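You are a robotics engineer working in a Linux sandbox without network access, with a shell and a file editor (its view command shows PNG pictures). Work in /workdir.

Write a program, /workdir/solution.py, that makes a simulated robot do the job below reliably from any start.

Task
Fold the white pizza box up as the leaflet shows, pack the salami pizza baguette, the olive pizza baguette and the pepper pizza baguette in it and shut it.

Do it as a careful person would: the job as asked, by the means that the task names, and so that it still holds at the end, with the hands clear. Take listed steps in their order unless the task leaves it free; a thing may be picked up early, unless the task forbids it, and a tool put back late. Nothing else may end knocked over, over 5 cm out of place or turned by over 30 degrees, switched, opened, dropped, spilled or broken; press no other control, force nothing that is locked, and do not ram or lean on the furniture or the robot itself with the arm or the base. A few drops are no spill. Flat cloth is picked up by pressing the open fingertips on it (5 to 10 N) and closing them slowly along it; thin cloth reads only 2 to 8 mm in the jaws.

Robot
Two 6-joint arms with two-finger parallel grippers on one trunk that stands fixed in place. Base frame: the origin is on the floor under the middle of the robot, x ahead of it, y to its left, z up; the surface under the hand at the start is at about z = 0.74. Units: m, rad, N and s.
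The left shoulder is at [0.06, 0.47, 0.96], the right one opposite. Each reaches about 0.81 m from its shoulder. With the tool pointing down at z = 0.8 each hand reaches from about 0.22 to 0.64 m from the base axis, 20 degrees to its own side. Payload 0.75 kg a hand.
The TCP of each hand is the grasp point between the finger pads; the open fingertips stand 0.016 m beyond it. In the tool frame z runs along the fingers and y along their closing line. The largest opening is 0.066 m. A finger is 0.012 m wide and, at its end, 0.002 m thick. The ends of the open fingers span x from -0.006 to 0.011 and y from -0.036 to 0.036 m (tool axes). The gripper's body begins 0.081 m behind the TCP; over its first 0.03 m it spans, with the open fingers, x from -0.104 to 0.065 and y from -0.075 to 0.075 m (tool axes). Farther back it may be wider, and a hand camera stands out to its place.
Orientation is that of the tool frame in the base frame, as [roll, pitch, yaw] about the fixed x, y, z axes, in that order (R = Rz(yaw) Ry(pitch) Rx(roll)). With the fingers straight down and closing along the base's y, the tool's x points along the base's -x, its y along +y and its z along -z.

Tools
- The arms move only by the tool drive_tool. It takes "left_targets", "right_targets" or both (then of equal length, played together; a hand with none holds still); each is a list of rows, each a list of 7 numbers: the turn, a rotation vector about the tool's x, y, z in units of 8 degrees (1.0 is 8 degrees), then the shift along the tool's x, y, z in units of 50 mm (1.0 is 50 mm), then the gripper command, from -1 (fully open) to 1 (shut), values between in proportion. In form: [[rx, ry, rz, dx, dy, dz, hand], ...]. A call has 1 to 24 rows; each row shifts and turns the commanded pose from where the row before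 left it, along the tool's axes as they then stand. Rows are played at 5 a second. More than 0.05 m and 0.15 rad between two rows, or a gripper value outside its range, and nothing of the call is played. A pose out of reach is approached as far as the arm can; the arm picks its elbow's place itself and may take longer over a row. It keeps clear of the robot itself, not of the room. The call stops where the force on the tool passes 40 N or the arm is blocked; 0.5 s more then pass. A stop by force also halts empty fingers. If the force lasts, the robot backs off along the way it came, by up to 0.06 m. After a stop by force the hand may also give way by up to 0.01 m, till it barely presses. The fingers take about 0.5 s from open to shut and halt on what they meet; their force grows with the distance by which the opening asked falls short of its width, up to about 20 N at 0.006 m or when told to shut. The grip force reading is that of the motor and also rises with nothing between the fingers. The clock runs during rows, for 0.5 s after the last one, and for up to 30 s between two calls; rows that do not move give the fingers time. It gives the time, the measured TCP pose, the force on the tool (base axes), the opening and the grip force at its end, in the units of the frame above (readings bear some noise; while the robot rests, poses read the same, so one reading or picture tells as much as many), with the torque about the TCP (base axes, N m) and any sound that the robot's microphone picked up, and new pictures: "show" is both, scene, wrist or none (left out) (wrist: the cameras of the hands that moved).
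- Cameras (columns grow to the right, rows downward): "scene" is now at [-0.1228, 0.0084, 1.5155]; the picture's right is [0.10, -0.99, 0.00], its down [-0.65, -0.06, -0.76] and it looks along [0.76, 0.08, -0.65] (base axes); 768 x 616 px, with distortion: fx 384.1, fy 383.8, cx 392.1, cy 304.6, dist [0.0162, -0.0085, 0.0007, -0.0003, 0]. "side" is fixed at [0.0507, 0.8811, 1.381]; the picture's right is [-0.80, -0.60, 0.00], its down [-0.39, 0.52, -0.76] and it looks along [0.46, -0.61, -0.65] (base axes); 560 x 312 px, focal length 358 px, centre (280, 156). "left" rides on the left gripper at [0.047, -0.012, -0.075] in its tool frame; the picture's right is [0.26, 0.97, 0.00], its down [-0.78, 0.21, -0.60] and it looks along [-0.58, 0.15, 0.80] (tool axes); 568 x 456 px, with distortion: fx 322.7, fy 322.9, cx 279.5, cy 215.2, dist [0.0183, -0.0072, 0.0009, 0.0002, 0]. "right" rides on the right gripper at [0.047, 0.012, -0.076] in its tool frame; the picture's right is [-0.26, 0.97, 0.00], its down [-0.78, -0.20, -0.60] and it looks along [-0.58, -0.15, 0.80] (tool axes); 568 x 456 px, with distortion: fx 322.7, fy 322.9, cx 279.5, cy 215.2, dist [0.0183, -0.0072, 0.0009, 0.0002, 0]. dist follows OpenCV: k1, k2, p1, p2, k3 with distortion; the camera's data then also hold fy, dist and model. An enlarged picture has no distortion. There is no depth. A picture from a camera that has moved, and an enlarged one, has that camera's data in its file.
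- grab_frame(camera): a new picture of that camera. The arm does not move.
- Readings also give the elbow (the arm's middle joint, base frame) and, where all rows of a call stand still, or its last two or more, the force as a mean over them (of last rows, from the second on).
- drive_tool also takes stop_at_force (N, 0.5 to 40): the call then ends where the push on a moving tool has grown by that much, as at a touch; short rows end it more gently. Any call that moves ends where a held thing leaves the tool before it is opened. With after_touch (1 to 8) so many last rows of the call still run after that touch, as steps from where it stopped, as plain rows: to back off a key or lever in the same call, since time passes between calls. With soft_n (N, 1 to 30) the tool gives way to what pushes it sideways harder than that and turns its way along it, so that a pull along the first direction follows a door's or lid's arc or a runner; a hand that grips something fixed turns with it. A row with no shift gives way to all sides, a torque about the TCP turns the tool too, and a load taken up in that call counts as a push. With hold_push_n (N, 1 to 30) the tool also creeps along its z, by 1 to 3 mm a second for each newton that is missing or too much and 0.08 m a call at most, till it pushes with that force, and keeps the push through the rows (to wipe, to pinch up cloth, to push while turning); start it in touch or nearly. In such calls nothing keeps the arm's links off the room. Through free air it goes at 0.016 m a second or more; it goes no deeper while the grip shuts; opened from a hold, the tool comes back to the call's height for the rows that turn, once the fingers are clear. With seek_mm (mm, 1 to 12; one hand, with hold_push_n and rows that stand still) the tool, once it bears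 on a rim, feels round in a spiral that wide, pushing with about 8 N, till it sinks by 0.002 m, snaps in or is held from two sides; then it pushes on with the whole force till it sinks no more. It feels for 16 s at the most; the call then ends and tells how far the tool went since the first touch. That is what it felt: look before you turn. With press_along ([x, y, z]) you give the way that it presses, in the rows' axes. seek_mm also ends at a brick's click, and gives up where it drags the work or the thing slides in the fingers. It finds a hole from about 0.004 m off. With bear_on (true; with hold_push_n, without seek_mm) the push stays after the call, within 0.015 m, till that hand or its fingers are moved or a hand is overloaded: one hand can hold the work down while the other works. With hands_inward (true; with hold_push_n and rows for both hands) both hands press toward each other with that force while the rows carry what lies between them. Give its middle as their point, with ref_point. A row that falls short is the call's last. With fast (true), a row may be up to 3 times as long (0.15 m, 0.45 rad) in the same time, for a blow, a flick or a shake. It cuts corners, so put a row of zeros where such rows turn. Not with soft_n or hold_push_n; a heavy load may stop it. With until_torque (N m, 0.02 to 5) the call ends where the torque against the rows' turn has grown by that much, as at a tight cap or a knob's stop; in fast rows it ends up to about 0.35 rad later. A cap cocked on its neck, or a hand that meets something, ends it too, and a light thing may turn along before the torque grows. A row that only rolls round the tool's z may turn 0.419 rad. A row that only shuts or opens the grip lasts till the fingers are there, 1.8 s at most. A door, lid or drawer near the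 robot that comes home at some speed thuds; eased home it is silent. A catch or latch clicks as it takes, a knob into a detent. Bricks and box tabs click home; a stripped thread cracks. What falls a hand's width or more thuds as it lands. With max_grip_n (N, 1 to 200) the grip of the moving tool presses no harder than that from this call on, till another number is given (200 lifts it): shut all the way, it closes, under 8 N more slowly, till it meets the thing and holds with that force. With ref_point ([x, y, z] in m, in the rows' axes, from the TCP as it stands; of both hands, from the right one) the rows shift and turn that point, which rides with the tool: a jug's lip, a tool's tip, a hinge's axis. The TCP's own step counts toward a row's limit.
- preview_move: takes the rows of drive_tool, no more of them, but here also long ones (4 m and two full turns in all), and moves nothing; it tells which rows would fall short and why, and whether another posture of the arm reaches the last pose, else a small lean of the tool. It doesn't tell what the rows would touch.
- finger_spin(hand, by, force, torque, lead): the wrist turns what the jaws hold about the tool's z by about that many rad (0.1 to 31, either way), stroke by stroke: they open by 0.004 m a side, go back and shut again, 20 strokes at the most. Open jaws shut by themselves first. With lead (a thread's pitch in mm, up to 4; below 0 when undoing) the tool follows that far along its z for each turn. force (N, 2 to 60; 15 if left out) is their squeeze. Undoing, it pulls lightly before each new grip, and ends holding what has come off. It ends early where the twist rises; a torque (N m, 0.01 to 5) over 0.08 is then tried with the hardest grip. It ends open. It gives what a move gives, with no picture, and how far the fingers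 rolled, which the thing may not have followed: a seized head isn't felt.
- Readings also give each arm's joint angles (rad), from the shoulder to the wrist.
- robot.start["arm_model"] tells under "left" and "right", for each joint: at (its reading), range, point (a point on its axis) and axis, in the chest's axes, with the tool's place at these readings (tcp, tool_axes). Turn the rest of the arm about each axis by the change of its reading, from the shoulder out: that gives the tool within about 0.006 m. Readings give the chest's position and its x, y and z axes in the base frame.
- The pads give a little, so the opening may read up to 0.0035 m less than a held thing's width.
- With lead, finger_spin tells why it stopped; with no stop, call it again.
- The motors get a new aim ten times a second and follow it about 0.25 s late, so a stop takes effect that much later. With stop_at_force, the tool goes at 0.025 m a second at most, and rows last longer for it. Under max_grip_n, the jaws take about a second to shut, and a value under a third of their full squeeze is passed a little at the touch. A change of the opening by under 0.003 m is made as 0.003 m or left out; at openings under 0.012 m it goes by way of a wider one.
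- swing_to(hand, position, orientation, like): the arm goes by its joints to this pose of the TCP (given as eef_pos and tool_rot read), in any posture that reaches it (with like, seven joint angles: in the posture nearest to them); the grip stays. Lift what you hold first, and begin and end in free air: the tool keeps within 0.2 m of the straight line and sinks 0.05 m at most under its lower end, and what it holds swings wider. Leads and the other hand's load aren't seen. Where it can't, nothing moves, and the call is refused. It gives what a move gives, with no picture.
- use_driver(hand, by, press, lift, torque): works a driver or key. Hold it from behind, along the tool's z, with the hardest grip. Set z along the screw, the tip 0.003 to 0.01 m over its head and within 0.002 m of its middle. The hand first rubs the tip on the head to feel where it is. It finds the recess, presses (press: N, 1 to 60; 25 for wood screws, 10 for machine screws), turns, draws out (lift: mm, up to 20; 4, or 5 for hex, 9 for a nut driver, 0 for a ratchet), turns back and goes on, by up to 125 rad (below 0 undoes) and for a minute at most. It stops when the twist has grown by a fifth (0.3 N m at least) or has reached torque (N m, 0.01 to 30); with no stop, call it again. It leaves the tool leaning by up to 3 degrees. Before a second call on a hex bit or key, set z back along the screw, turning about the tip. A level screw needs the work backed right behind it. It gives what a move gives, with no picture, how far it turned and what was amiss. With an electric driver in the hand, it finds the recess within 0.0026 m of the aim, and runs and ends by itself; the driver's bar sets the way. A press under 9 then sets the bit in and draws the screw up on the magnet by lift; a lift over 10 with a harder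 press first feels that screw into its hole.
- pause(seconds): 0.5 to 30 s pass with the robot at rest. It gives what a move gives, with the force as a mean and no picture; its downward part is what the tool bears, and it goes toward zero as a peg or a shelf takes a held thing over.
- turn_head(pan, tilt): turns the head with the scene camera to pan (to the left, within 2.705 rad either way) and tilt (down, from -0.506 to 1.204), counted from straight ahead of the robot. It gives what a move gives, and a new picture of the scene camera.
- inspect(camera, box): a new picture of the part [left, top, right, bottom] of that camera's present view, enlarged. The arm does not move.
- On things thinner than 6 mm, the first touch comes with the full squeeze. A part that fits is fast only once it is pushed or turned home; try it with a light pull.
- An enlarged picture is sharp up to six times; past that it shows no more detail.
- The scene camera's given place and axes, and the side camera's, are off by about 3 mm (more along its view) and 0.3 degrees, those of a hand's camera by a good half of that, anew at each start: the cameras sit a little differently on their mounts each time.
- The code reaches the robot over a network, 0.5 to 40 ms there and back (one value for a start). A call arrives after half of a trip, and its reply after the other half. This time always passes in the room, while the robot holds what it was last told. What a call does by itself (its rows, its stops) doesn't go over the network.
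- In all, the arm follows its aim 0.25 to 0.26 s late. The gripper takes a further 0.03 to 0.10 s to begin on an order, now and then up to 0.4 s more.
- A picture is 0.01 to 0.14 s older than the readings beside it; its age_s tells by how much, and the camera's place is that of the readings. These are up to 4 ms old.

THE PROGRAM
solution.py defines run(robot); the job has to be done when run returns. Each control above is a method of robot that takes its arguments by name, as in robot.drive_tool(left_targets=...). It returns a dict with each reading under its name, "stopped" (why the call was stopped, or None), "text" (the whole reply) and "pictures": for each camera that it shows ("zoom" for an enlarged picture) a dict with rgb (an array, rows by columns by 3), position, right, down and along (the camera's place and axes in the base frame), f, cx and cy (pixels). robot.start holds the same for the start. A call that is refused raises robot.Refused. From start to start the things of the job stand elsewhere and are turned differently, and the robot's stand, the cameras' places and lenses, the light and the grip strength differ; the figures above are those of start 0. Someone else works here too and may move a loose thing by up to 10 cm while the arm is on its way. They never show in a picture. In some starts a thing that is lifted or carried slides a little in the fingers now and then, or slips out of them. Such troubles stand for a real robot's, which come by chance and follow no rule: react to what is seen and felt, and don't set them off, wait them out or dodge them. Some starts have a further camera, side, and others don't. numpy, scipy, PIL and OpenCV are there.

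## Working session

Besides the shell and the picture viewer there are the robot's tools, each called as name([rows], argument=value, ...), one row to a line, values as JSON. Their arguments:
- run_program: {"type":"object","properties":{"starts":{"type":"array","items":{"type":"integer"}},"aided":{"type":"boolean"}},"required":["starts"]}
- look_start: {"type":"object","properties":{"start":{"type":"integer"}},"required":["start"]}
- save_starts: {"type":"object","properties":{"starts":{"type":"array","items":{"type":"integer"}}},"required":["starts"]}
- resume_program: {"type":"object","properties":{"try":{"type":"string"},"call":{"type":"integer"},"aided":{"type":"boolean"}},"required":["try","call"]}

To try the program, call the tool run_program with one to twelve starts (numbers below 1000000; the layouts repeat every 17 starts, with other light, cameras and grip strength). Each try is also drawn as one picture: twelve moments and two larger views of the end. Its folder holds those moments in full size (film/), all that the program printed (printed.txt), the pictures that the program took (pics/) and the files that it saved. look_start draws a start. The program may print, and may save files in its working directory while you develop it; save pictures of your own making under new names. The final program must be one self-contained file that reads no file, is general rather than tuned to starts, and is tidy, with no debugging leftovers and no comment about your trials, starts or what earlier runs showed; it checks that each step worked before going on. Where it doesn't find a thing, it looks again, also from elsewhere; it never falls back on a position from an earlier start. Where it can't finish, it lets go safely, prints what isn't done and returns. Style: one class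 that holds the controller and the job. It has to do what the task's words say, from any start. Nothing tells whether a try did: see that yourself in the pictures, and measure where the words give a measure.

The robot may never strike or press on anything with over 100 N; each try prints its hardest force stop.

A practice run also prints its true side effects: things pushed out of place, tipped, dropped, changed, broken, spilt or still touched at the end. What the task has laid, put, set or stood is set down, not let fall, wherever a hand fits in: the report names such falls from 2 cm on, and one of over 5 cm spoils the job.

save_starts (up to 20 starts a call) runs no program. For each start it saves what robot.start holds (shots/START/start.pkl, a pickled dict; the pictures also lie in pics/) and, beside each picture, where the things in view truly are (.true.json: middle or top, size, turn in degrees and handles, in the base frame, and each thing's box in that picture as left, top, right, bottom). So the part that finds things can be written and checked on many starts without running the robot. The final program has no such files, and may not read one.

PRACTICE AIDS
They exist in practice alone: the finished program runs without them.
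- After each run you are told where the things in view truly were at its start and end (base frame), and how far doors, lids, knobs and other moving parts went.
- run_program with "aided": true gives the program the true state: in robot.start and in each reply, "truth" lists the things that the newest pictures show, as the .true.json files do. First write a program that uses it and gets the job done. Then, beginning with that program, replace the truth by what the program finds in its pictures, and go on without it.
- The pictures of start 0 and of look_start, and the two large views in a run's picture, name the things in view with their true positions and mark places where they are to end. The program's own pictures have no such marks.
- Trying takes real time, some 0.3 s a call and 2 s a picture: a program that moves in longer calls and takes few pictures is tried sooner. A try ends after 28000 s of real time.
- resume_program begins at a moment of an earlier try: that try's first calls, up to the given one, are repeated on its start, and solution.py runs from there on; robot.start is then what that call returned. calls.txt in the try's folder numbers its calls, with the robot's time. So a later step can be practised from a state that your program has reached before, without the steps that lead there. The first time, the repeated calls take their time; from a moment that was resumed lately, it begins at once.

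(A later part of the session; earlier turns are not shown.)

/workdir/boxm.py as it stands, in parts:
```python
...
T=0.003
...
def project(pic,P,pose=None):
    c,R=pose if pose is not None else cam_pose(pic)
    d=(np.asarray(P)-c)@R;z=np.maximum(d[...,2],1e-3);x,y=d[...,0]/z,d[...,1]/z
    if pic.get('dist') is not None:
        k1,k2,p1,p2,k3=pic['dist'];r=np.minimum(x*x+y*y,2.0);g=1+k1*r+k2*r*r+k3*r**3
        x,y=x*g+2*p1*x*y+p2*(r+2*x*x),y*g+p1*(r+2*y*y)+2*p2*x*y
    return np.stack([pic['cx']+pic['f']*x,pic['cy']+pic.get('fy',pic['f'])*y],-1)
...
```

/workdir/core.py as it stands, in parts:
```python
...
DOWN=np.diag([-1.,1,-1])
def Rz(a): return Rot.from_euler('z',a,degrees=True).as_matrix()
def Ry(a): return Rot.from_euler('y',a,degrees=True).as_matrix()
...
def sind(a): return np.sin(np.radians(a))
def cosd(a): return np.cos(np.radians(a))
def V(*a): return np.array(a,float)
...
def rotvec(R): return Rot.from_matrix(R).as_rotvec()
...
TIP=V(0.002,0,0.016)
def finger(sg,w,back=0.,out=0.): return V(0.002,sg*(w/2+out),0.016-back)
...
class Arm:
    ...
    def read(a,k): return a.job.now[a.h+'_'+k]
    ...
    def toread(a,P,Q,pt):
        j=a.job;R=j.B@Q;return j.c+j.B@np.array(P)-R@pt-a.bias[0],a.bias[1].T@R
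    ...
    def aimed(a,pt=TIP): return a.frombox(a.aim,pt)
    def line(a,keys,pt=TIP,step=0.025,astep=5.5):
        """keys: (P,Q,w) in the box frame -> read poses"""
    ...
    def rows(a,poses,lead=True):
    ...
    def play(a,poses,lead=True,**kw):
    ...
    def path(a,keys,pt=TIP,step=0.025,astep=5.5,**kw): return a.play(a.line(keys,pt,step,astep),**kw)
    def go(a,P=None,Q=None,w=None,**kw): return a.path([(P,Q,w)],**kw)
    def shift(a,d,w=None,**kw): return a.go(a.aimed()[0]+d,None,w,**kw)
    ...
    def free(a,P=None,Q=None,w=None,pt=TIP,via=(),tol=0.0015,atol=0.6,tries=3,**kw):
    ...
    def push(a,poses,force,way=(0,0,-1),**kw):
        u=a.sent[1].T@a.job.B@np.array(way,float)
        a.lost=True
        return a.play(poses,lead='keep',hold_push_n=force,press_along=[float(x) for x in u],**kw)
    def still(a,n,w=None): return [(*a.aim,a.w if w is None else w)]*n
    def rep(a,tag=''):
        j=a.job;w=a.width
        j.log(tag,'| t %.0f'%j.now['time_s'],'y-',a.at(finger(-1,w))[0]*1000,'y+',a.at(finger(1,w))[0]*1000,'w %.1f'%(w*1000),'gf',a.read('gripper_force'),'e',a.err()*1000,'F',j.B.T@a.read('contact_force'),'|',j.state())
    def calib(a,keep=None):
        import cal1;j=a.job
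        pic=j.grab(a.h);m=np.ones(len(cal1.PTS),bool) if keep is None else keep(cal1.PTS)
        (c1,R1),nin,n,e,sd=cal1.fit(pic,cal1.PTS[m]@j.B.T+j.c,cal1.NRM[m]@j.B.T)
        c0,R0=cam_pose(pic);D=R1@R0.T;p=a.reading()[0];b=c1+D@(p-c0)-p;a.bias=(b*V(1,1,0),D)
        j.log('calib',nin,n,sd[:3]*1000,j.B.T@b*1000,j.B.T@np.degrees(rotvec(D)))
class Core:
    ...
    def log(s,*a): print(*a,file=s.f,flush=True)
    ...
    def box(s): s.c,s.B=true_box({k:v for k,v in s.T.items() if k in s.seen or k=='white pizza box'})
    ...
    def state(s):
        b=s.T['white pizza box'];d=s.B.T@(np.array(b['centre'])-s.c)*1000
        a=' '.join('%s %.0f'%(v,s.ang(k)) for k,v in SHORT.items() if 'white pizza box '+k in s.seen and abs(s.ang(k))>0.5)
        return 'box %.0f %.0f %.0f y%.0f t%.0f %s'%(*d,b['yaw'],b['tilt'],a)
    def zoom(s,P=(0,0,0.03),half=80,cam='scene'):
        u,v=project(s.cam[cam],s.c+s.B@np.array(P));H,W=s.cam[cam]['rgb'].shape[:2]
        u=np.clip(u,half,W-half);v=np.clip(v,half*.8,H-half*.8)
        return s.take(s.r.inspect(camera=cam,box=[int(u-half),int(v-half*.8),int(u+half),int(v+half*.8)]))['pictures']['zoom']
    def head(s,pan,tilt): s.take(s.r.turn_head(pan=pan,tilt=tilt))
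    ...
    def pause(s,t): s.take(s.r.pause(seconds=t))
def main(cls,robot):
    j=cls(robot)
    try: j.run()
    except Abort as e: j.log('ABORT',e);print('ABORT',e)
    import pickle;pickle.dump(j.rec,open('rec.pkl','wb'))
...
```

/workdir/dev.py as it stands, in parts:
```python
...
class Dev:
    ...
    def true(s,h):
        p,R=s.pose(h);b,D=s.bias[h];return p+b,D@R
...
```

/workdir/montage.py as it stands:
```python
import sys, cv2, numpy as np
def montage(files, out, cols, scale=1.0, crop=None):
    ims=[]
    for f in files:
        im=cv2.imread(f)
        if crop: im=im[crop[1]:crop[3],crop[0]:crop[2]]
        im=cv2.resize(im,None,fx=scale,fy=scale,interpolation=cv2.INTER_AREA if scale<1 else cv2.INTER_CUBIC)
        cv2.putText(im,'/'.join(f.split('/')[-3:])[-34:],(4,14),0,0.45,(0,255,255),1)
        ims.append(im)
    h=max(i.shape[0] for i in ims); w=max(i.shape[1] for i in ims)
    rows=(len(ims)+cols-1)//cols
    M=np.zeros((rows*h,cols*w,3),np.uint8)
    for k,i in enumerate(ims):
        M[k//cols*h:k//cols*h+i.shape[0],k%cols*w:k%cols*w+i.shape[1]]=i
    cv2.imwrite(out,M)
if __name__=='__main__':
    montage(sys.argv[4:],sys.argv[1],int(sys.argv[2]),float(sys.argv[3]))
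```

```bash
cd /workdir && cat solution.py && cat last.sh && cat kin.py && cat boxm.py
```

```text
import sys; sys.path.insert(0,'/workdir')
from core import *
Q0=Rz(-90)@DOWN
class J(Core):
    def drag(s,dx):
        a=s.L;Q=Q0
        a.free((-0.02,0.1,0.009),Q,0.0,via=[((-0.02,0.1,0.05),Q,0)]);a.push(a.still(5),6);a.push(a.line([(a.aimed()[0]+s.B.T@V(dx,0,0),None,None)],step=0.006),6);a.rep('drag');a.shift(V(0,0,0.04));s.box()
    def trial(s,sg,tilt,pitch,deep,top):
        a=s.L;w=0.066;Y=-0.03
        pB=finger(sg,w)+V(-0.005*np.sign(pitch),0,0);Q=Ry(sg*tilt)@Rx(pitch)@Q0
        a.free((sg*0.164,Y,0.05),Q,w,pt=pB,tol=0.004)
        a.free((sg*0.164,Y,0.006),Q,w,pt=pB,tol=0.002)
        a.go((sg*0.164,Y,-0.002),pt=pB,step=0.003)
        a.go((sg*(0.156-deep),Y,-0.002),pt=pB,step=0.003);s.log(tilt,pitch,deep,a.at(pB)[0]*1000,s.state())
        for th in (6,12,top):
            a.go((sg*(0.1065+0.0495*cosd(th)-deep),Y,0.0495*sind(th)),pt=pB,step=0.002);s.log('     ',th,a.at(pB)[0]*1000,s.B.T@a.read('contact_force'),s.state())
        a.go((sg*0.168,Y,0.03),pt=pB);s.box();s.log('     ',s.state())
    def run(s):
        s.R.free((0.3,-0.25,0.3),DOWN)
        s.head(0.45,0.9);s.box();a=s.L;b=s.R
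        s.drag(-0.08);sg=1
        a.free((sg*0.08,0,0.05),Q0,0.062,pt=finger(-sg,0.062));a.calib()
        P=V(0.0,-0.135,0.012);Q=lean(s,'right',P,48)
        b.free(P,Q,0.03,via=[(P+V(0,-0.03,0.06),Q,0.03)]);b.rep('above');b.push(b.still(8),14,bear_on=True);b.rep('hold');s.box()
        for t in [(0,0,0.006,18),(0,-30,0.006,18),(10,0,0.006,18),(20,0,0.006,18),(20,-30,0.006,18),(30,-20,0.004,18)]: s.trial(sg,*t)
        s.zoom((0,0,0),110)
def run(robot): main(J,robot)
#!/bin/bash
# usage: last.sh [cols] [scale] [first pic] [count]
R=$(ls -d runs/*/ | sort -t/ -k2 -n | tail -1); cat $R/log.txt
P=$(ls $R/pics/*.png | grep -v /000_ | grep -v scene | tail -n +${3:-1} | head -${4:-12})
[ -n "$P" ] && python3 montage.py m1.png ${1:-4} ${2:-0.6} $P
import numpy as np
from scipy.spatial.transform import Rotation as Rot
def rot(axis,a):
    c,s=np.cos(a),np.sin(a)
    return {0:np.array([[1,0,0],[0,c,-s],[0,s,c]]),1:np.array([[c,0,s],[0,1,0],[-s,0,c]]),2:np.array([[c,-s,0],[s,c,0],[0,0,1]])}[axis]
L1,A1,L2,L3=0.30585,0.1958,0.300,0.1997
SH={'left':np.array([0.06,0.47,0.96]),'right':np.array([0.06,-0.47,0.96])}
SG={'left':-1,'right':1}
T0=np.array([[0,0,1],[0,1,0],[-1,0,0.]])  # tool axes in the hand link: z forward, x down
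def frames(h,q):
    s=SG[h]; q=[q[0],q[1],q[3],q[4],q[5],q[6]] if len(q)==7 else q
    R0=rot(2,s*q[0]);R1=R0@rot(1,q[1]+A1-np.pi/2);e=SH[h]+R1[:,0]*L1
    R2=R0@rot(1,q[1]+q[2]-np.pi/2);w=e+R2[:,0]*L2
    R3=R2@rot(0,s*q[3]);R4=R3@rot(1,q[4]);R5=R4@rot(0,s*q[5])
    p=w+R5[:,0]*L3
    axes=[np.array([0,0,s*1.]),R0[:,1],R0[:,1],s*R2[:,0],R3[:,1],s*R4[:,0]]
    pts=[SH[h],SH[h],e,w,w,w]
    return p,R5@T0,np.array(axes),np.array(pts)
def fk(h,q): return frames(h,q)[:2]
def jac(h,q):
    p,R,a,o=frames(h,q); return np.vstack([np.cross(a,p-o).T,a.T])
def ik(h,p,R,flip=False):
    s=SG[h];w=np.array(p)-L3*R[:,2]-SH[h];r=np.hypot(w[0],w[1]);d=np.linalg.norm(w)
    if d>L1+L2: return None
    hd=np.arctan2(w[1],w[0]);el=np.arctan2(w[2],r)
    up=el+np.arccos((L1*L1+d*d-L2*L2)/(2*L1*d));fo=el-np.arccos((L2*L2+d*d-L1*L1)/(2*L2*d))
    q1=np.pi/2-up-A1;q2=-fo+np.pi/2-q1
    M=(rot(2,hd)@rot(1,-fo)).T@R@T0.T
    b=np.arccos(np.clip(M[0,0],-1,1));a=np.arctan2(M[1,0],-M[2,0]);c=np.arctan2(M[0,1],M[0,2])
    if flip: b=-b;a=(a+2*np.pi)%(2*np.pi)-np.pi;c=(c+2*np.pi)%(2*np.pi)-np.pi
    return np.array([s*hd,q1,q2,s*a,b,s*c])
if __name__=='__main__':
    for h,q,p,r in [('left',[0.478, 0.215, 0.0, 1.522, 0.0, 1.417, 0.476],[0.429, 0.2788, 0.9911],[3.135, -0.01, 3.141]),('right',[0.874, 1.148, 0.0, 0.461, 0.517, 1.475, 0.852],[0.3761, 0.0612, 0.8438],[2.751, -0.348, -3.086]),('left',[-0.49, -0.108, 0.0, 1.735, 0.014, 1.518, -0.49],[0.3488, 0.6209, 1.048],[-3.126, 0.004, -3.139])]:
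        P,R=fk(h,q);Q=Rot.from_euler('xyz',r).as_matrix();print(P-p,Rot.from_matrix(R@Q.T).as_rotvec(),ik(h,p,Q))
import numpy as np, cv2
from scipy.spatial.transform import Rotation as Rot
T=0.003
def mirror(half): return half+[(-x,y) for x,y in half[::-1]]
def flipx(p): return [(-x,y) for x,y in p[::-1]]
SIDE=[(.1065,-.1045),(.156,-.1045),(.156,.1045),(.1065,.1045)]
FEAR=[(.110,-.164),(.1445,-.164),(.1545,-.1445),(.1545,-.1033),(.110,-.1033)]
BEAR=[(.110,.1033),(.1545,.1033),(.1545,.140),(.1445,.1595),(.110,.1595)]
WING=[(.1015,.1625),(.110,.164),(.121,.172),(.131,.184),(.1433,.206),(.1433,.3365),(.1015,.352)]
# name: parent, pivot, axis, outline (counter-clockwise seen from the inside face)
PANELS={
 'bottom':(None,None,None,mirror([(.1065,-.1065),(.1065,.1065)])),
 'right side':('bottom',(.1065,0),(0,-1),SIDE),
 'left side':('bottom',(-.1065,0),(0,1),flipx(SIDE)),
 'right front ear':('right side',(0,-.1033),(-1,0),FEAR),
 'left front ear':('left side',(0,-.1033),(-1,0),flipx(FEAR)),
 'right back ear':('right side',(0,.1033),(1,0),BEAR),
 'left back ear':('left side',(0,.1033),(1,0),flipx(BEAR)),
 'front wall':('bottom',(0,-.1065),(-1,0),mirror([(.108,-.1567),(.108,-.1065)])),
 'wall top':('front wall',(0,-.1557),(-1,0),mirror([(.1035,-.1626),(.1035,-.1557)])),
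 'inner wall':('wall top',(0,-.1626),(-1,0),mirror([(.043,-.2105),(.045,-.2135),(.077,-.2135),(.079,-.2105),(.101,-.2105),(.1035,-.1626)])),
 'back wall':('bottom',(0,.1065),(1,0),mirror([(.107,.1065),(.107,.1559)])),
 'lid':('back wall',(0,.1559),(1,0),mirror([(.103,.1559),(.103,.359)])),
 'right lid wing':('lid',(.1015,0),(0,-1),WING),
 'left lid wing':('lid',(-.1015,0),(0,1),flipx(WING)),
 'lid flap':('lid',(0,.3575),(1,0),mirror([(.0965,.3575),(.086,.3995)])),
}
SLOTS=[[(.0415,-.1025),(.078,-.1025),(.078,-.0985),(.0415,-.0985)]];SLOTS.append(flipx(SLOTS[0]))
def panel_frames(ang):
    F={}
    for n,(par,piv,ax,_) in PANELS.items():
        if par is None: F[n]=(np.eye(3),np.array([0,0,T/2]));continue
        R0,t0=F[par];R=Rot.from_rotvec(np.r_[ax,0]*np.radians(ang.get(n,0))).as_matrix();p=np.r_[piv,0]
        F[n]=(R0@R,t0+R0@(p-R@p))
    return F
def flat_outline(step=0.004):
    pts=[];nrm=[]
    polys=[np.array(v[3]) for v in PANELS.values()]
    def inside(p): return any(cv2.pointPolygonTest((q*1e4).astype('f4'),tuple((p*1e4).astype(float)),False)>=0 for q in polys)
    for poly,hole in [(q,0) for q in polys]+[(np.array(s)[::-1],1) for s in SLOTS]:
        for a,b in zip(poly,np.roll(poly,-1,0)):
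            L=np.linalg.norm(b-a);t=(b-a)/L;n=np.array([t[1],-t[0]]);k=max(1,int(L/step))
            if L<0.005: continue
            for s in (np.arange(k)+.5)/k:
                p=a+(b-a)*s
                if hole or not inside(p+n*0.001): pts.append(np.r_[p,T]);nrm.append(np.r_[n,0])
    return np.array(pts),np.array(nrm)
def cam_pose(pic): return np.array(pic['position'],float),np.array([pic['right'],pic['down'],pic['along']],float).T
def project(pic,P,pose=None):
    c,R=pose if pose is not None else cam_pose(pic)
    d=(np.asarray(P)-c)@R;z=np.maximum(d[...,2],1e-3);x,y=d[...,0]/z,d[...,1]/z
    if pic.get('dist') is not None:
        k1,k2,p1,p2,k3=pic['dist'];r=np.minimum(x*x+y*y,2.0);g=1+k1*r+k2*r*r+k3*r**3
        x,y=x*g+2*p1*x*y+p2*(r+2*x*x),y*g+p1*(r+2*y*y)+2*p2*x*y
    return np.stack([pic['cx']+pic['f']*x,pic['cy']+pic.get('fy',pic['f'])*y],-1)
def true_box(T_):
    c=np.array(T_['white pizza box']['centre']);A=[];B=[]
    P={'left side':(-.1065,0),'right side':(.1065,0),'front wall':(0,-.1065),'back wall':(0,.1065)}
    A=[(0,0)];B=[c[:2]]
    for n,p in P.items():
        if 'white pizza box '+n in T_: A.append(p);B.append(T_['white pizza box '+n]['pivot'][:2])
    A=np.array(A);B=np.array(B);a=A-A.mean(0);b=B-B.mean(0)
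    yaw=np.arctan2((a[:,0]*b[:,1]-a[:,1]*b[:,0]).sum(),(a*b).sum()) if len(A)>2 else np.radians(T_['white pizza box']['yaw'])
    R=Rot.from_euler('z',yaw).as_matrix()
    return np.r_[B.mean(0)-R[:2,:2]@A.mean(0),0.74],R
```

View /workdir/start0/pics/000_scene.png

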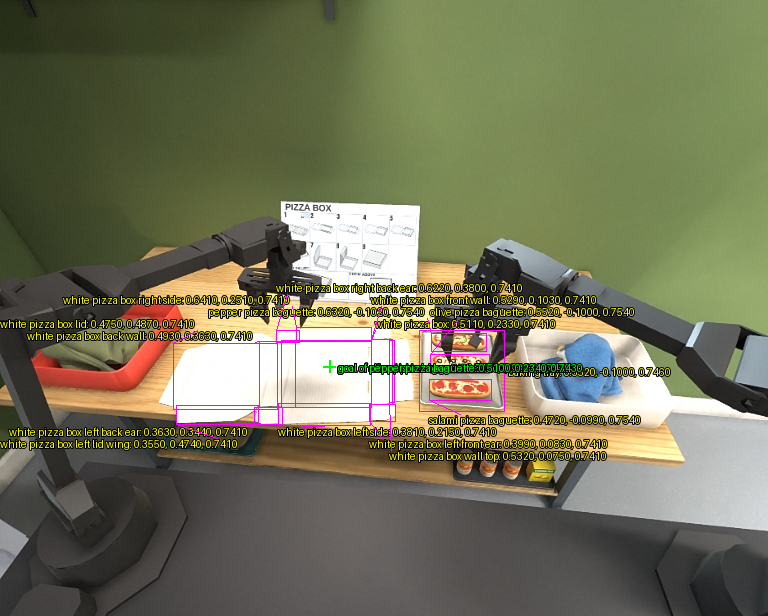

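```bash
cd /workdir && ls runs runs/018_start2 runs/018_start2/film; cat runs/018_start2/log.txt | cut -c1-200; python3 -c "
import pickle,json
s=pickle.load(open('shots/2/start.pkl','rb'))
print(s.keys())
t=json.load(open('shots/2/pics/000_scene.true.json')) if 0 else None
"; ls shots/2 shots/2/pics
```

```text
runs:
002_start2
003_start2
004_start2
005_start2
006_start2
007_start2
008_start2
009_start2
010_start2
011_start2
012_start2
013_start2
014_start2
015_start2
016_start2
017_start2
018_start2

runs/018_start2:
calls.txt
film
film.png
log.txt
pics
printed.txt
rec.pkl
solution.py

runs/018_start2/film:
00_0s.png
01_9s.png
02_15s.png
03_26s.png
04_37s.png
05_49s.png
06_54s.png
07_64s.png
08_76s.png
09_87s.png
10_93s.png
11_102s.png
drag | t 14 y- [-83.7  93.7   2.7] y+ [-83.7  93.7   2.7] w 0.0 gf 17.6 e [16.2 -2.6 -6.3] F [13.8 -0.9 10.5] | box -65 -5 1 y-2 t0 
calib 132 140 [0.8 0.7 1.3] [-1.9 -0.3  3. ] [-0.1 -0.7 -1.2]
above | t 26 y- [  14.1 -142.1   12.6] y+ [ -14.3 -128.3   12.5] w 31.6 gf 0.1 e [-0.1 -0.2  0.6] F [ -6.  -12.3   3.9] | box -0 -0 2 y-2 t0 
hold | t 28 y- [  18.5 -131.9    9.7] y+ [  -9.7 -118.     9.9] w 31.4 gf 0.0 e [ 4.4 10.1 -2.2] F [-3.5 -7.3 13.8] | box -0 -0 1 y-2 t0 
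0 0 0.006 [154.9 -28.5   4. ] box -0 -0 1 y-2 t0 
      6 [148.6 -28.    3. ] [ 6.9 -2.2 -5. ] box -0 -0 1 y-2 t0 
      12 [148.  -27.9   6.2] [11.6 -5.3 -4.5] box -0 -0 1 y-2 t0 
      18 [145.7 -27.9  11.6] [10.8 -4.5 -5.3] box -0 -0 1 y-2 t0 
      box -0 -0 1 y-2 t0 
0 -30 0.006 [157.9 -30.3   6. ] box 1 -0 1 y-2 t0 
      6 [150.4 -30.    4.7] [ 9.  -2.2 -4.7] box 1 -0 1 y-2 t0 
      12 [147.4 -30.7   7.1] [ 8.  -2.2 -6.1] box 1 -0 1 y-2 t0 
      18 [146.4 -31.   12.8] [ 9.7 -3.1 -5.3] box 1 -0 1 y-2 t0 
      box 0 -0 1 y-2 t0 
10 0 0.006 [153.4 -31.5   0.8] box 0 -0 1 y-2 t0 
      6 [152.5 -30.7   5.1] [17.4 -6.  -7.9] box -1 1 2 y-2 t0 RS 4 BW -1
      12 [149.3 -26.9   7.5] [ 7.2  0.2 -7.4] box -5 1 3 y-1 t1 RS 6 RF 1 FW 1 BW -1
      18 [146.4 -32.5  13.7] [12.2 -4.8 -5.6] box -5 1 2 y-1 t0 RF 1
      box -0 0 2 y-1 t0 RF 1
20 0 0.006 [153.2 -29.1   1.8] box -0 0 2 y-1 t0 RF 1
      6 [151.3 -26.3   4.1] [20.4 -5.4 -6.9] box -2 1 2 y0 t0 RS 3 RF 1
      12 [150.9 -26.1   7.8] [20.5 -5.7 -7.1] box -3 1 3 y0 t1 RS 6 RF 1 FW 1 BW -1
      18 [145.9 -29.5  12.6] [15.3 -6.1 -5.3] box -3 1 2 y0 t0 RF 1
      box -0 0 2 y0 t0 RF 1
20 -30 0.006 [153.5 -29.8   2.1] box -0 0 2 y0 t0 RF 1
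      6 [151.8 -27.8   4.7] [12.6 -2.5 -7.1] box -1 0 2 y1 t0 RS 2 RF 1
      12 [151.2 -27.4   8.8] [17.  -3.  -8.3] box -2 1 4 y1 t1 RS 6 RF 1 FW 1 BW -2
      18 [150.5 -27.   13.6] [17.1 -1.6 -9.5] box -2 1 7 y1 t3 RS 8 RF 3 FW 3 BW -2
      box 0 0 2 y1 t0 RF 1
30 -20 0.004 [155.4 -30.2   2.6] box 0 0 2 y1 t0 RF 1
      6 [152.9 -29.5   4.1] [12.9 -0.4 -6.8] box 0 0 2 y2 t0 RS 2 RF 1
      12 [152.5 -29.    8.4] [19.7 -3.7 -7.4] box -1 0 3 y2 t1 RS 5 RF 1 FW 1 BW -1
      18 [147.8 -30.9  12.6] [15.3 -5.2 -5.2] box -1 0 2 y2 t0 RS 1 RF 1
      box -0 -0 2 y2 t0 RS 1 RF 1
dict_keys(['stopped', 'text', 'time_s', 'left_eef_pos', 'left_tool_rot', 'left_contact_force', 'left_torque', 'left_grip_width', 'left_gripper_force', 'left_joint angles', 'left_elbow', 'right_eef_pos', 'right_tool_rot', 'right_contact_force', 'right_torque', 'right_grip_width', 'right_gripper_force', 'right_joint angles', 'right_elbow', 'chest position', 'chest axes', 'head pan, tilt', 'pictures', 'arm_model'])
shots/2:
pics
start.pkl

shots/2/pics:
000_left.json
000_left.png
000_left.true.json
000_right.json
000_right.png
000_right.true.json
000_scene.json
000_scene.png
000_scene.true.json
000_side.json
000_side.png
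000_side.true.json
```

```bash
cd /workdir && cat > ortho.py <<'EOF'
import pickle,sys,json,numpy as np,cv2
from boxm import *
def ortho(pic,z=0.74,x0=0.1,x1=0.95,y0=-0.75,y1=1.0,res=0.0025):
    xs=np.arange(x1,x0,-res);ys=np.arange(y1,y0,-res)
    P=np.stack([*np.meshgrid(xs,ys,indexing='ij'),np.full((len(xs),len(ys)),z)],-1)
    uv=project(pic,P).astype('f4')
    return cv2.remap(pic['rgb'],uv[...,0],uv[...,1],cv2.INTER_LINEAR)
if __name__=='__main__':
    ims=[]
    for i in map(int,sys.argv[1:]):
        s=pickle.load(open(f'shots/{i}/start.pkl','rb'));im=ortho(s['pictures']['scene']).copy()
        for x in (0.2,0.3,0.4,0.8):
            r=int((0.95-x)/0.0025);im[r,::6]=(0,255,255)
        cv2.putText(im,str(i),(5,20),0,0.7,(255,255,0),2);ims.append(im)
    if len(ims)%2: ims.append(ims[0]*0)
    cv2.imwrite('m2.png',np.vstack([np.hstack(ims[i:i+2]) for i in range(0,len(ims),2)])[...,::-1])
EOF
python3 ortho.py 0 1 2 3 7 10 12 16
```

```text
(no output)
```

View /workdir/m2.png

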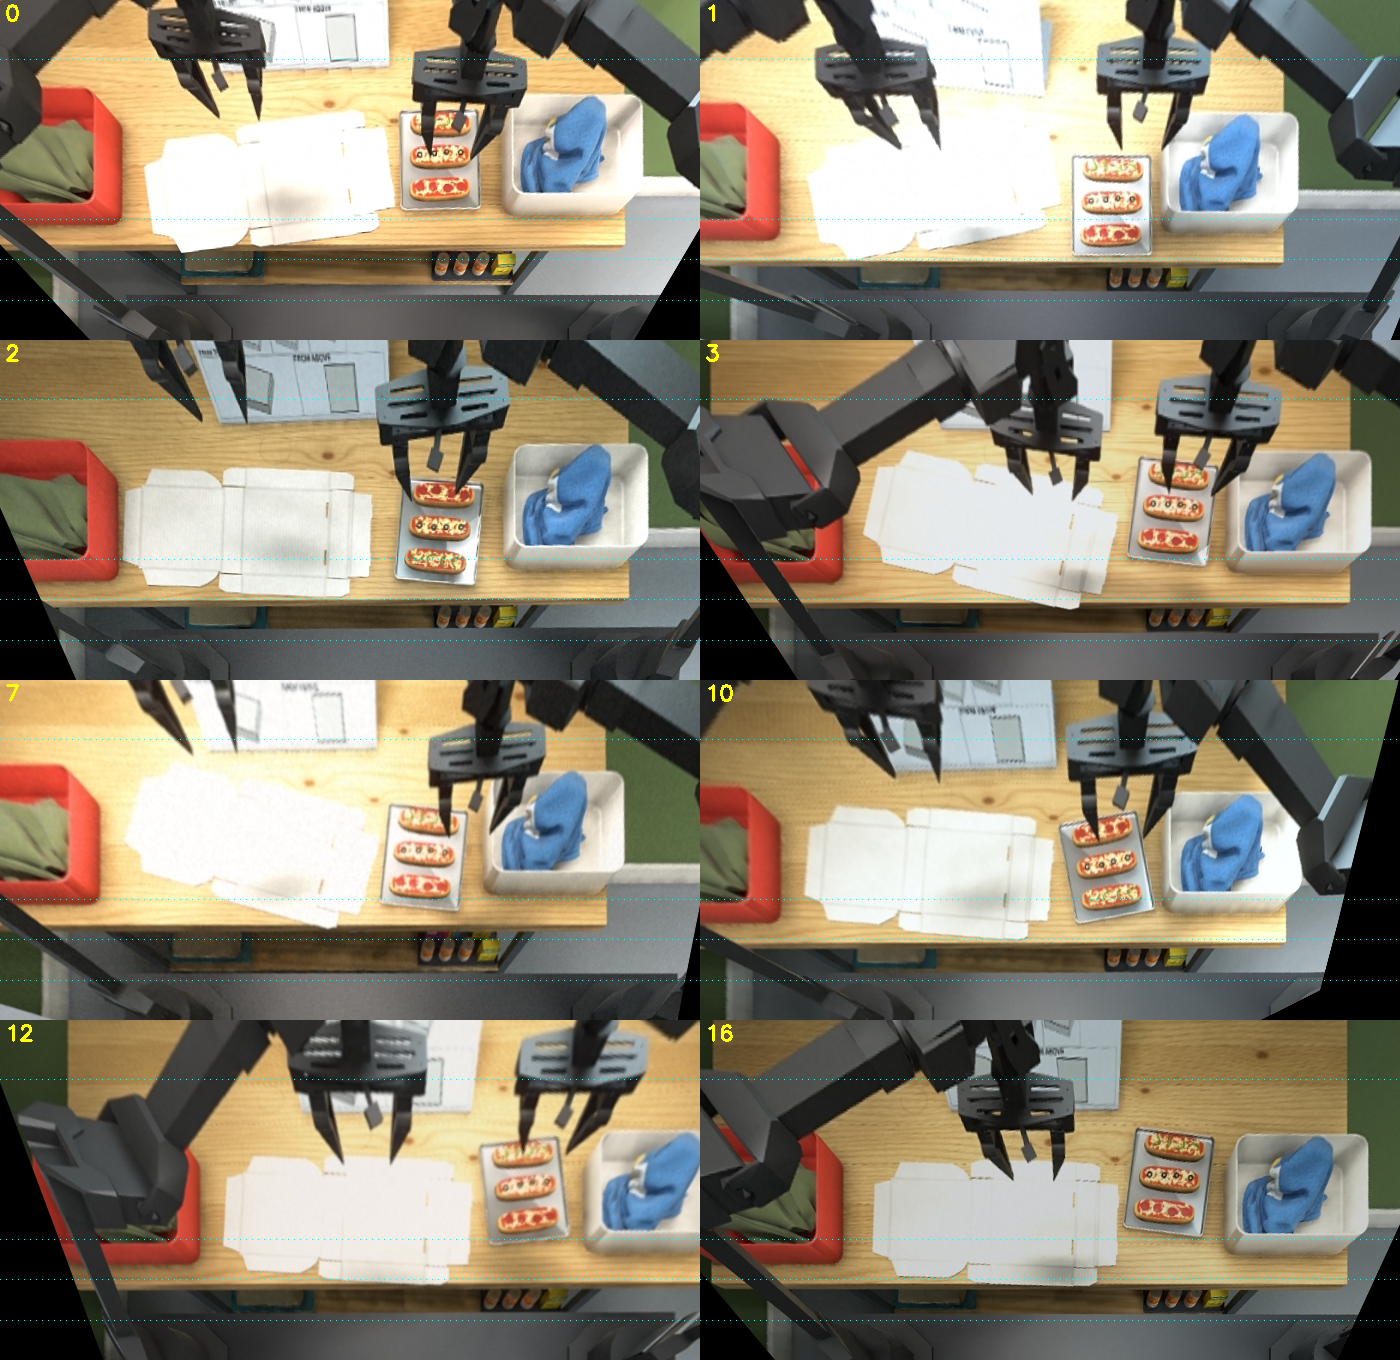

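```bash
cd /workdir && cat > solution.py <<'EOF'
import sys; sys.path.insert(0,'/workdir')
from core import *
Q0=Rz(-90)@DOWN
H=0.0495
class J(Core):
    def drag(s,dx):
        a=s.L;Q=Q0
        a.free((-0.02,0.1,0.009),Q,0.0,via=[((-0.02,0.1,0.05),Q,0)]);a.push(a.still(5),6);a.push(a.line([(a.aimed()[0]+s.B.T@V(dx,0,0),None,None)],step=0.006),6);a.rep('drag');a.shift(V(0,0,0.04));s.box()
    def edge(s,sg,Y,th): return V(sg*(0.1065+H*cosd(th)),Y,0.0015+H*sind(th))
    def scoop(s,a,sg,Y,phi,d):
        Q=Ry(sg*phi)@Q0;w=0.066;pB=finger(sg,w,d);E=s.edge(sg,Y,0);n=V(sg*cosd(phi),0,-sind(phi))
        a.free(E+n*0.012+V(sg*0.01,0,0.03),Q,w,pt=pB,via=[(E+V(0,0,0.08),Q,w)],tol=0.004)
        a.free(E+n*0.008,Q,w,pt=pB);a.rep('beside');s.zoom((sg*0.13,Y,0.02),50)
        poses=[]
        for w in list(np.arange(0.058,0.033,-0.006))+list(np.arange(0.032,0.002,-0.002))+[0,0,0]:
            th=max(0,90-phi-np.degrees(np.arctan2(max(w-0.003,0),d)))
            poses.append((*a.toread(s.edge(sg,Y,th)+V(0,0,0.002*th/60),Q,finger(sg,max(w,0.003),d)),w))
        a.play(poses[:12]);a.rep('half');a.play(poses[12:]);a.rep('pinched');s.zoom((sg*0.13,Y,0.02),50)
    def bend(s,a,sg,Y,th,d,w=None):
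        a.go((sg*0.1065,Y,0.004),Ry(sg*(90-th))@Q0,w,pt=TIP+V(0,0,H-d),astep=4)
    def run(s):
        s.R.free((0.3,-0.25,0.3),DOWN)
        s.head(0.45,0.9);s.box();a=s.L;b=s.R
        s.drag(-0.056);sg=-1;Y=0.05;d=0.02
        a.free((-0.08,0,0.06),Q0,0.062);a.calib()
        s.scoop(a,sg,Y,30,d)
        for pk in (70,90,110,130,145):
            s.bend(a,sg,Y,pk,d);a.rep('peak %d'%pk)
            if pk in(110,145): s.zoom((sg*0.13,Y,0.02),50)
            s.bend(a,sg,Y,pk-25,d);s.log('   back',s.state())
            a.play(a.still(3,0.05));s.log('   open',s.state());s.pause(4);s.log('   later',s.state())
            a.play(a.still(4,0.0));a.rep('   again')
def run(robot): main(J,robot)
EOF
```

```text
(no output)
```

run_program(starts=[2], aided=true)

```text
start 2: the program ran to its end; ended at 22 s after 14 calls; force stops 0; side effects: none; picture: runs/019_start2/film.png
truly, at the start (base frame, m): white pizza box middle [0.461, 0.281, 0.741], turned -3.0 degrees; salami pizza baguette middle [0.536, -0.107, 0.754], turned 87.0 degrees; white pizza box inside top [0.461, 0.283, 0.743], turned -3.0 degrees; olive pizza baguette middle [0.456, -0.097, 0.754], turned 85.0 degrees; pepper pizza baguette middle [0.377, -0.086, 0.754], turned 83.0 degrees; white pizza box left side middle [0.33, 0.287, 0.741], turned to 0.0 degrees (shut 90.0, open 0.0); white pizza box front wall middle [0.455, 0.15, 0.741], turned to -0.0 degrees (shut 90.0, open 0.0); white pizza box left front ear middle [0.324, 0.155, 0.741], turned to -0.0 degrees (shut 90.0, open 0.0); white pizza box wall top middle [0.454, 0.122, 0.741], turned to -0.0 degrees (shut 90.0, open 0.0); white pizza box left back ear middle [0.336, 0.418, 0.741], turned to 0.0 degrees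 (shut 90.0, open 0.0); white pizza box back wall middle [0.467, 0.412, 0.741], turned to 0.0 degrees (shut 90.0, open 0.0); baking tray middle [0.456, -0.097, 0.746], turned 85.0 degrees; white pizza box inner wall middle [0.453, 0.095, 0.741], turned to 0.0 degrees (shut 90.0, open 0.0); white pizza box right side middle [0.592, 0.275, 0.741], turned to 0.0 degrees (shut 90.0, open 0.0); white pizza box right front ear middle [0.586, 0.143, 0.741], turned to -0.0 degrees (shut 90.0, open 0.0); white pizza box right back ear middle [0.598, 0.406, 0.741], turned to 0.0 degrees (shut 90.0, open 0.0)
truly, at the end (base frame, m): white pizza box middle [0.424, 0.279, 0.741], turned -2.0 degrees; salami pizza baguette middle [0.536, -0.107, 0.754], turned 87.0 degrees; white pizza box inside top [0.424, 0.281, 0.743], turned -2.0 degrees; olive pizza baguette middle [0.456, -0.097, 0.754], turned 85.0 degrees; pepper pizza baguette middle [0.377, -0.086, 0.754], turned 83.0 degrees; white pizza box left side middle [0.293, 0.284, 0.742], turned to 0.1 degrees (shut 90.0, open 0.0); white pizza box left back ear middle [0.298, 0.415, 0.742], turned to 0.2 degrees (shut 90.0, open 0.0); white pizza box back wall middle [0.429, 0.411, 0.742], turned to 0.0 degrees (shut 90.0, open 0.0); white pizza box left front ear middle [0.288, 0.152, 0.742], turned to -0.0 degrees (shut 90.0, open 0.0); white pizza box left lid wing middle [0.312, 0.544, 0.742], turned to 0.0 degrees (shut 90.0, open 0.0); white pizza box front wall middle [0.419, 0.148, 0.742], turned to -0.0 degrees (shut 90.0, open 0.0); white pizza box lid middle [0.433, 0.537, 0.742], turned to -0.0 degrees (shut 90.0, open 0.0); white pizza box wall top middle [0.418, 0.12, 0.742], turned to -0.0 degrees (shut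 90.0, open 0.0); white pizza box inner wall middle [0.417, 0.093, 0.741], turned to -0.0 degrees (shut 90.0, open 0.0); white pizza box right side middle [0.555, 0.275, 0.742], turned to 0.1 degrees (shut 90.0, open 0.0); white pizza box right back ear middle [0.559, 0.405, 0.742], turned to 0.1 degrees (shut 90.0, open 0.0)
truly, parts that move: white pizza box left side turns from 90 (shut) to 0 (open) degrees: 0 at the start, 0 to 0.1 on the way, 0.1 at the end; white pizza box front wall turns from 90 (shut) to 0 (open) degrees: -0 at the start, -0 to -0 on the way, -0 at the end; white pizza box left front ear turns from 90 (shut) to 0 (open) degrees: -0 at the start, -0 to -0 on the way, -0 at the end; white pizza box wall top turns from 90 (shut) to 0 (open) degrees: -0 at the start, -0 to -0 on the way, -0 at the end; white pizza box left back ear turns from 90 (shut) to 0 (open) degrees: 0 at the start, 0 to 0.2 on the way, 0.2 at the end; white pizza box back wall turns from 90 (shut) to 0 (open) degrees: 0 at the start, 0 to 0 on the way, 0 at the end; white pizza box inner wall turns from 90 (shut) to 0 (open) degrees: 0 at the start, 0 to 0 on the way, -0 at the end; white pizza box right side turns from 90 (shut) to 0 (open) degrees: 0 at the start, 0 to 0.1 on the way, 0.1 at the end
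ABORT short
```

```bash
cd /workdir && ./last.sh 3 0.6 | cut -c1-220
```

```text
drag | t 14 y- [-62.9  97.3   3. ] y+ [-62.9  97.3   3. ] w 0.0 gf 18.6 e [13.  -0.1 -6. ] F [12.8 -0.8  9.3] | box -35 -4 1 y-2 t0 
calib 130 139 [0.9 0.6 0.9] [-1.7 -1.8  1.4] [-0.4 -0.6 -1.3]
   text: left hand out of reach, approached as far as the arm can: row 9 (row 9: the arm would meet the robot's body; short by 0.012 m and 0.0 rad)
ABORT short
```

```bash
cd /workdir && cp solution.py exp_near.py && cat > solution.py <<'EOF'
import sys,re; sys.path.insert(0,'/workdir')
from core import *
Q0=Rz(-90)@DOWN
class J(Core):
    def prev(s,a,poses):
        p0,R0=a.sent;rows=[]
        for p,R in poses:
            rows.append([float(x) for x in (*(rotvec(R0.T@R)/np.radians(8)),*(R0.T@(p-p0)/0.05),-1)]);p0,R0=p,R
        return s.r.preview_move(**{a.h+'_targets':rows})
    def run(s):
        s.R.free((0.3,-0.25,0.3),DOWN);a=s.L;res=[];first=True
        for y in (0.30,0.1):
          for spin in (-90,90,0):
            for phi in (0,15,30,45):
              for z in (0.74,0.78,0.82):
                if y==0.1 and (spin!=-90 or z!=0.74): continue
                R=Ry(-phi)@Rz(spin)@DOWN
                xs=[0.42]+list(np.arange(0.40,0.175,-0.01))
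                r=s.prev(a,[(V(x,y,z)-R@TIP,R) for x in xs[:24]])
                if first: s.log(r.keys(),r['text']);first=False
                m=re.search(r'row (\d+): ([^;]*); short by ([\d.]+)',r['text'])
                s.log(y,spin,phi,z,(round(xs[int(m[1])-1]+float(m[3]),3),m[2][:40]) if m else r['text'][:100])
def run(robot): main(J,robot)
EOF
```

```text
(no output)
```

run_program(starts=[2], aided=true)

```text
start 2: the program ran to its end; ended at 3 s after 41 calls; force stops 0; side effects: none; picture: runs/020_start2/film.png
truly, at the start (base frame, m): white pizza box middle [0.461, 0.281, 0.741], turned -3.0 degrees; salami pizza baguette middle [0.536, -0.107, 0.754], turned 87.0 degrees; white pizza box inside top [0.461, 0.283, 0.743], turned -3.0 degrees; olive pizza baguette middle [0.456, -0.097, 0.754], turned 85.0 degrees; pepper pizza baguette middle [0.377, -0.086, 0.754], turned 83.0 degrees; white pizza box left side middle [0.33, 0.287, 0.741], turned to 0.0 degrees (shut 90.0, open 0.0); white pizza box front wall middle [0.455, 0.15, 0.741], turned to -0.0 degrees (shut 90.0, open 0.0); white pizza box left front ear middle [0.324, 0.155, 0.741], turned to -0.0 degrees (shut 90.0, open 0.0); white pizza box wall top middle [0.454, 0.122, 0.741], turned to -0.0 degrees (shut 90.0, open 0.0); white pizza box left back ear middle [0.336, 0.418, 0.741], turned to 0.0 degrees (shut 90.0, open 0.0); white pizza box back wall middle [0.467, 0.412, 0.741], turned to 0.0 degrees (shut 90.0, open 0.0); baking tray middle [0.456, -0.097, 0.746], turned 85.0 degrees; white pizza box inner wall middle [0.453, 0.095, 0.741], turned to 0.0 degrees (shut 90.0, open 0.0); white pizza box right side middle [0.592, 0.275, 0.741], turned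 to 0.0 degrees (shut 90.0, open 0.0); white pizza box right front ear middle [0.586, 0.143, 0.741], turned to -0.0 degrees (shut 90.0, open 0.0); white pizza box right back ear middle [0.598, 0.406, 0.741], turned to 0.0 degrees (shut 90.0, open 0.0)
truly, at the end (base frame, m): white pizza box middle [0.461, 0.281, 0.741], turned -3.0 degrees; salami pizza baguette middle [0.536, -0.107, 0.754], turned 87.0 degrees; white pizza box inside top [0.461, 0.283, 0.743], turned -3.0 degrees; olive pizza baguette middle [0.456, -0.097, 0.754], turned 85.0 degrees; pepper pizza baguette middle [0.377, -0.086, 0.754], turned 83.0 degrees; white pizza box left side middle [0.33, 0.287, 0.741], turned to 0.0 degrees (shut 90.0, open 0.0); white pizza box front wall middle [0.455, 0.15, 0.741], turned to -0.0 degrees (shut 90.0, open 0.0); white pizza box left front ear middle [0.324, 0.155, 0.741], turned to -0.0 degrees (shut 90.0, open 0.0); white pizza box wall top middle [0.454, 0.122, 0.741], turned to -0.0 degrees (shut 90.0, open 0.0); white pizza box left back ear middle [0.336, 0.418, 0.741], turned to 0.0 degrees (shut 90.0, open 0.0); white pizza box back wall middle [0.467, 0.412, 0.741], turned to 0.0 degrees (shut 90.0, open 0.0); white pizza box inner wall middle [0.453, 0.095, 0.741], turned to 0.0 degrees (shut 90.0, open 0.0); blue t-shirt middle [0.49, -0.395, 0.779], its own corners (two of the hem, then the upper outer ends) [[0.409, -0.39, 0.746], [0.485, -0.372, 0.745], [0.506, -0.493, 0.745], [0.429, -0.322, 0.747]], the middle of its top edge [0.582, -0.448, 0.746], 17% lying open; white pizza box right side middle [0.592, 0.275, 0.741], turned to 0.0 degrees (shut 90.0, open 0.0); white tub middle [0.481, -0.405, 0.777], turned -90.0 degrees; baking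 tray middle [0.456, -0.097, 0.746], turned 85.0 degrees
truly, parts that move: white pizza box left side turns from 90 (shut) to 0 (open) degrees: 0 at the start, 0 to 0 on the way, 0 at the end; white pizza box front wall turns from 90 (shut) to 0 (open) degrees: -0 at the start, -0 to -0 on the way, -0 at the end; white pizza box left front ear turns from 90 (shut) to 0 (open) degrees: -0 at the start, -0 to -0 on the way, -0 at the end; white pizza box wall top turns from 90 (shut) to 0 (open) degrees: -0 at the start, -0 to -0 on the way, -0 at the end; white pizza box left back ear turns from 90 (shut) to 0 (open) degrees: 0 at the start, 0 to 0 on the way, 0 at the end; white pizza box back wall turns from 90 (shut) to 0 (open) degrees: 0 at the start, 0 to 0 on the way, 0 at the end; white pizza box inner wall turns from 90 (shut) to 0 (open) degrees: 0 at the start, 0 to 0 on the way, 0 at the end; white pizza box right side turns from 90 (shut) to 0 (open) degrees: 0 at the start, 0 to 0 on the way, 0 at the end
```

```bash
cd /workdir && ./last.sh 3 0.6 | cut -c1-700
```

```text
dict_keys(['stopped', 'text', 'left hand would fall short', 'truth', 'pictures']) left hand would fall short: row 18, 19, 20, 21, 22, 23, 24 (row 18: the arm would meet the robot's body; short by 0.01 m and 0.0 rad; no clear posture reaches the last pose from here)
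0.3 -90 0 0.74 (np.float64(0.25), "the arm would meet the robot's body")
0.3 -90 0 0.78 (np.float64(0.231), "the arm would meet the robot's body")
0.3 -90 0 0.82 (np.float64(0.215), "the arm would meet the robot's body")
0.3 -90 15 0.74 (np.float64(0.277), "the arm would meet the robot's body")
0.3 -90 15 0.78 (np.float64(0.251), "the arm would meet the robot's body")
0.3 -90 15 0.82 (np.float64(0.225), "the arm would meet the robot's body")
0.3 -90 30 0.74 (np.float64(0.297), "the arm would meet the robot's body")
0.3 -90 30 0.78 (np.float64(0.291), "the arm would meet the robot's body")
0.3 -90 30 0.82 (np.float64(0.246), "the arm would meet the robot's body")
0.3 -90 45 0.74 (np.float64(0.315), "the arm would meet the robot's body")
0.3 -90 45 0.78 (np.float64(0.309), "the arm would meet the robot's body")
0.3 -90 45 0.82 (np.float64(0.292), "the arm would meet the robot's body")
0.3 90 0 0.74 (np.float64(0.25), "the arm would meet the robot's body")
0.3 90 0 0.78 (np.float64(0.231), "the arm would meet the robot's body")
0.3 90 0 0.82 (np.float64(0.215), "the arm would meet the robot's body")
0.3 90 15 0.74 (np.float64(0.3), 'joint 6 at its end (1 is at the shoulder')
0.3 90 15 0.78 (np.float64(0.251), "the arm would meet the robot's body")
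0.3 90 15 0.82 (np.float64(0.225), "the arm would meet the robot's body")
0.3 90 30 0.74 (0.451, 'joint 6 at its end (1 is at the shoulder')
0.3 90 30 0.78 (0.432, 'joint 6 at its end (1 is at the shoulder')
0.3 90 30 0.82 (np.float64(0.391), 'joint 6 at its end (1 is at the shoulder')
0.3 90 45 0.74 (0.501, 'joint 6 at its end (1 is at the shoulder')
0.3 90 45 0.78 (0.478, 'joint 6 at its end (1 is at the shoulder')
0.3 90 45 0.82 (0.459, 'joint 6 at its end (1 is at the shoulder')
0.3 0 0 0.74 (np.float64(0.231), "the arm would meet the robot's body")
0.3 0 0 0.78 (np.float64(0.193), "the arm would meet the robot's body")
0.3 0 0 0.82 (np.float64(0.185), "the arm would meet the robot's body")
0.3 0 15 0.74 (np.float64(0.262), "the arm would meet the robot's body")
0.3 0 15 0.78 (np.float64(0.214), "the arm would meet the robot's body")
0.3 0 15 0.82 (np.float64(0.189), "the arm would meet the robot's body")
0.3 0 30 0.74 (np.float64(0.278), "the arm would meet the robot's body")
0.3 0 30 0.78 (np.float64(0.275), "the arm would meet the robot's body")
0.3 0 30 0.82 (np.float64(0.195), "the arm would meet the robot's body")
0.3 0 45 0.74 (np.float64(0.331), 'joint 6 at its end (1 is at the shoulder')
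0.3 0 45 0.78 (np.float64(0.29), "the arm would meet the robot's body")
0.3 0 45 0.82 (np.float64(0.205), "the arm would meet the robot's body")
0.1 -90 0 0.74 (np.float64(0.249), "the arm would meet the robot's body")
0.1 -90 15 0.74 (np.float64(0.276), "the arm would meet the robot's body")
0.1 -90 30 0.74 (np.float64(0.297), "the arm would meet the robot's body")
0.1 -90 45 0.74 (np.float64(0.322), "the arm would meet the robot's body")
```

```bash
cd /workdir
python3 - <<'EOF'
s=open('/workdir/exp_near.py').read()
s=s.replace("s.drag(-0.056);sg=-1;Y=0.05;d=0.02","s.drag(-0.04);sg=-1;Y=0.05;d=0.017")
s=s.replace("s.scoop(a,sg,Y,30,d)","s.scoop(a,sg,Y,22,d);a.shift(V(0.03,0,0));s.box()")
s=s.replace("a.free(E+n*0.012+V(sg*0.01,0,0.03),Q,w,pt=pB,via=[(E+V(0,0,0.08),Q,w)],tol=0.004)\n        a.free(E+n*0.008,Q,w,pt=pB)","a.free(E+n*0.005-Q[:,2]*0.025,Q,w,pt=pB,via=[(E+V(0,0,0.08),Q,w)],tol=0.002)\n        a.go(E+n*0.005,Q,w,pt=pB,step=0.006)")
s=s.replace("V(0,0,0.002*th/60)","V(0,0,0.006*min(1,(0.066-w)/0.02))")
open('/workdir/solution.py','w').write(s)
EOF
```

```text
(no output)
```

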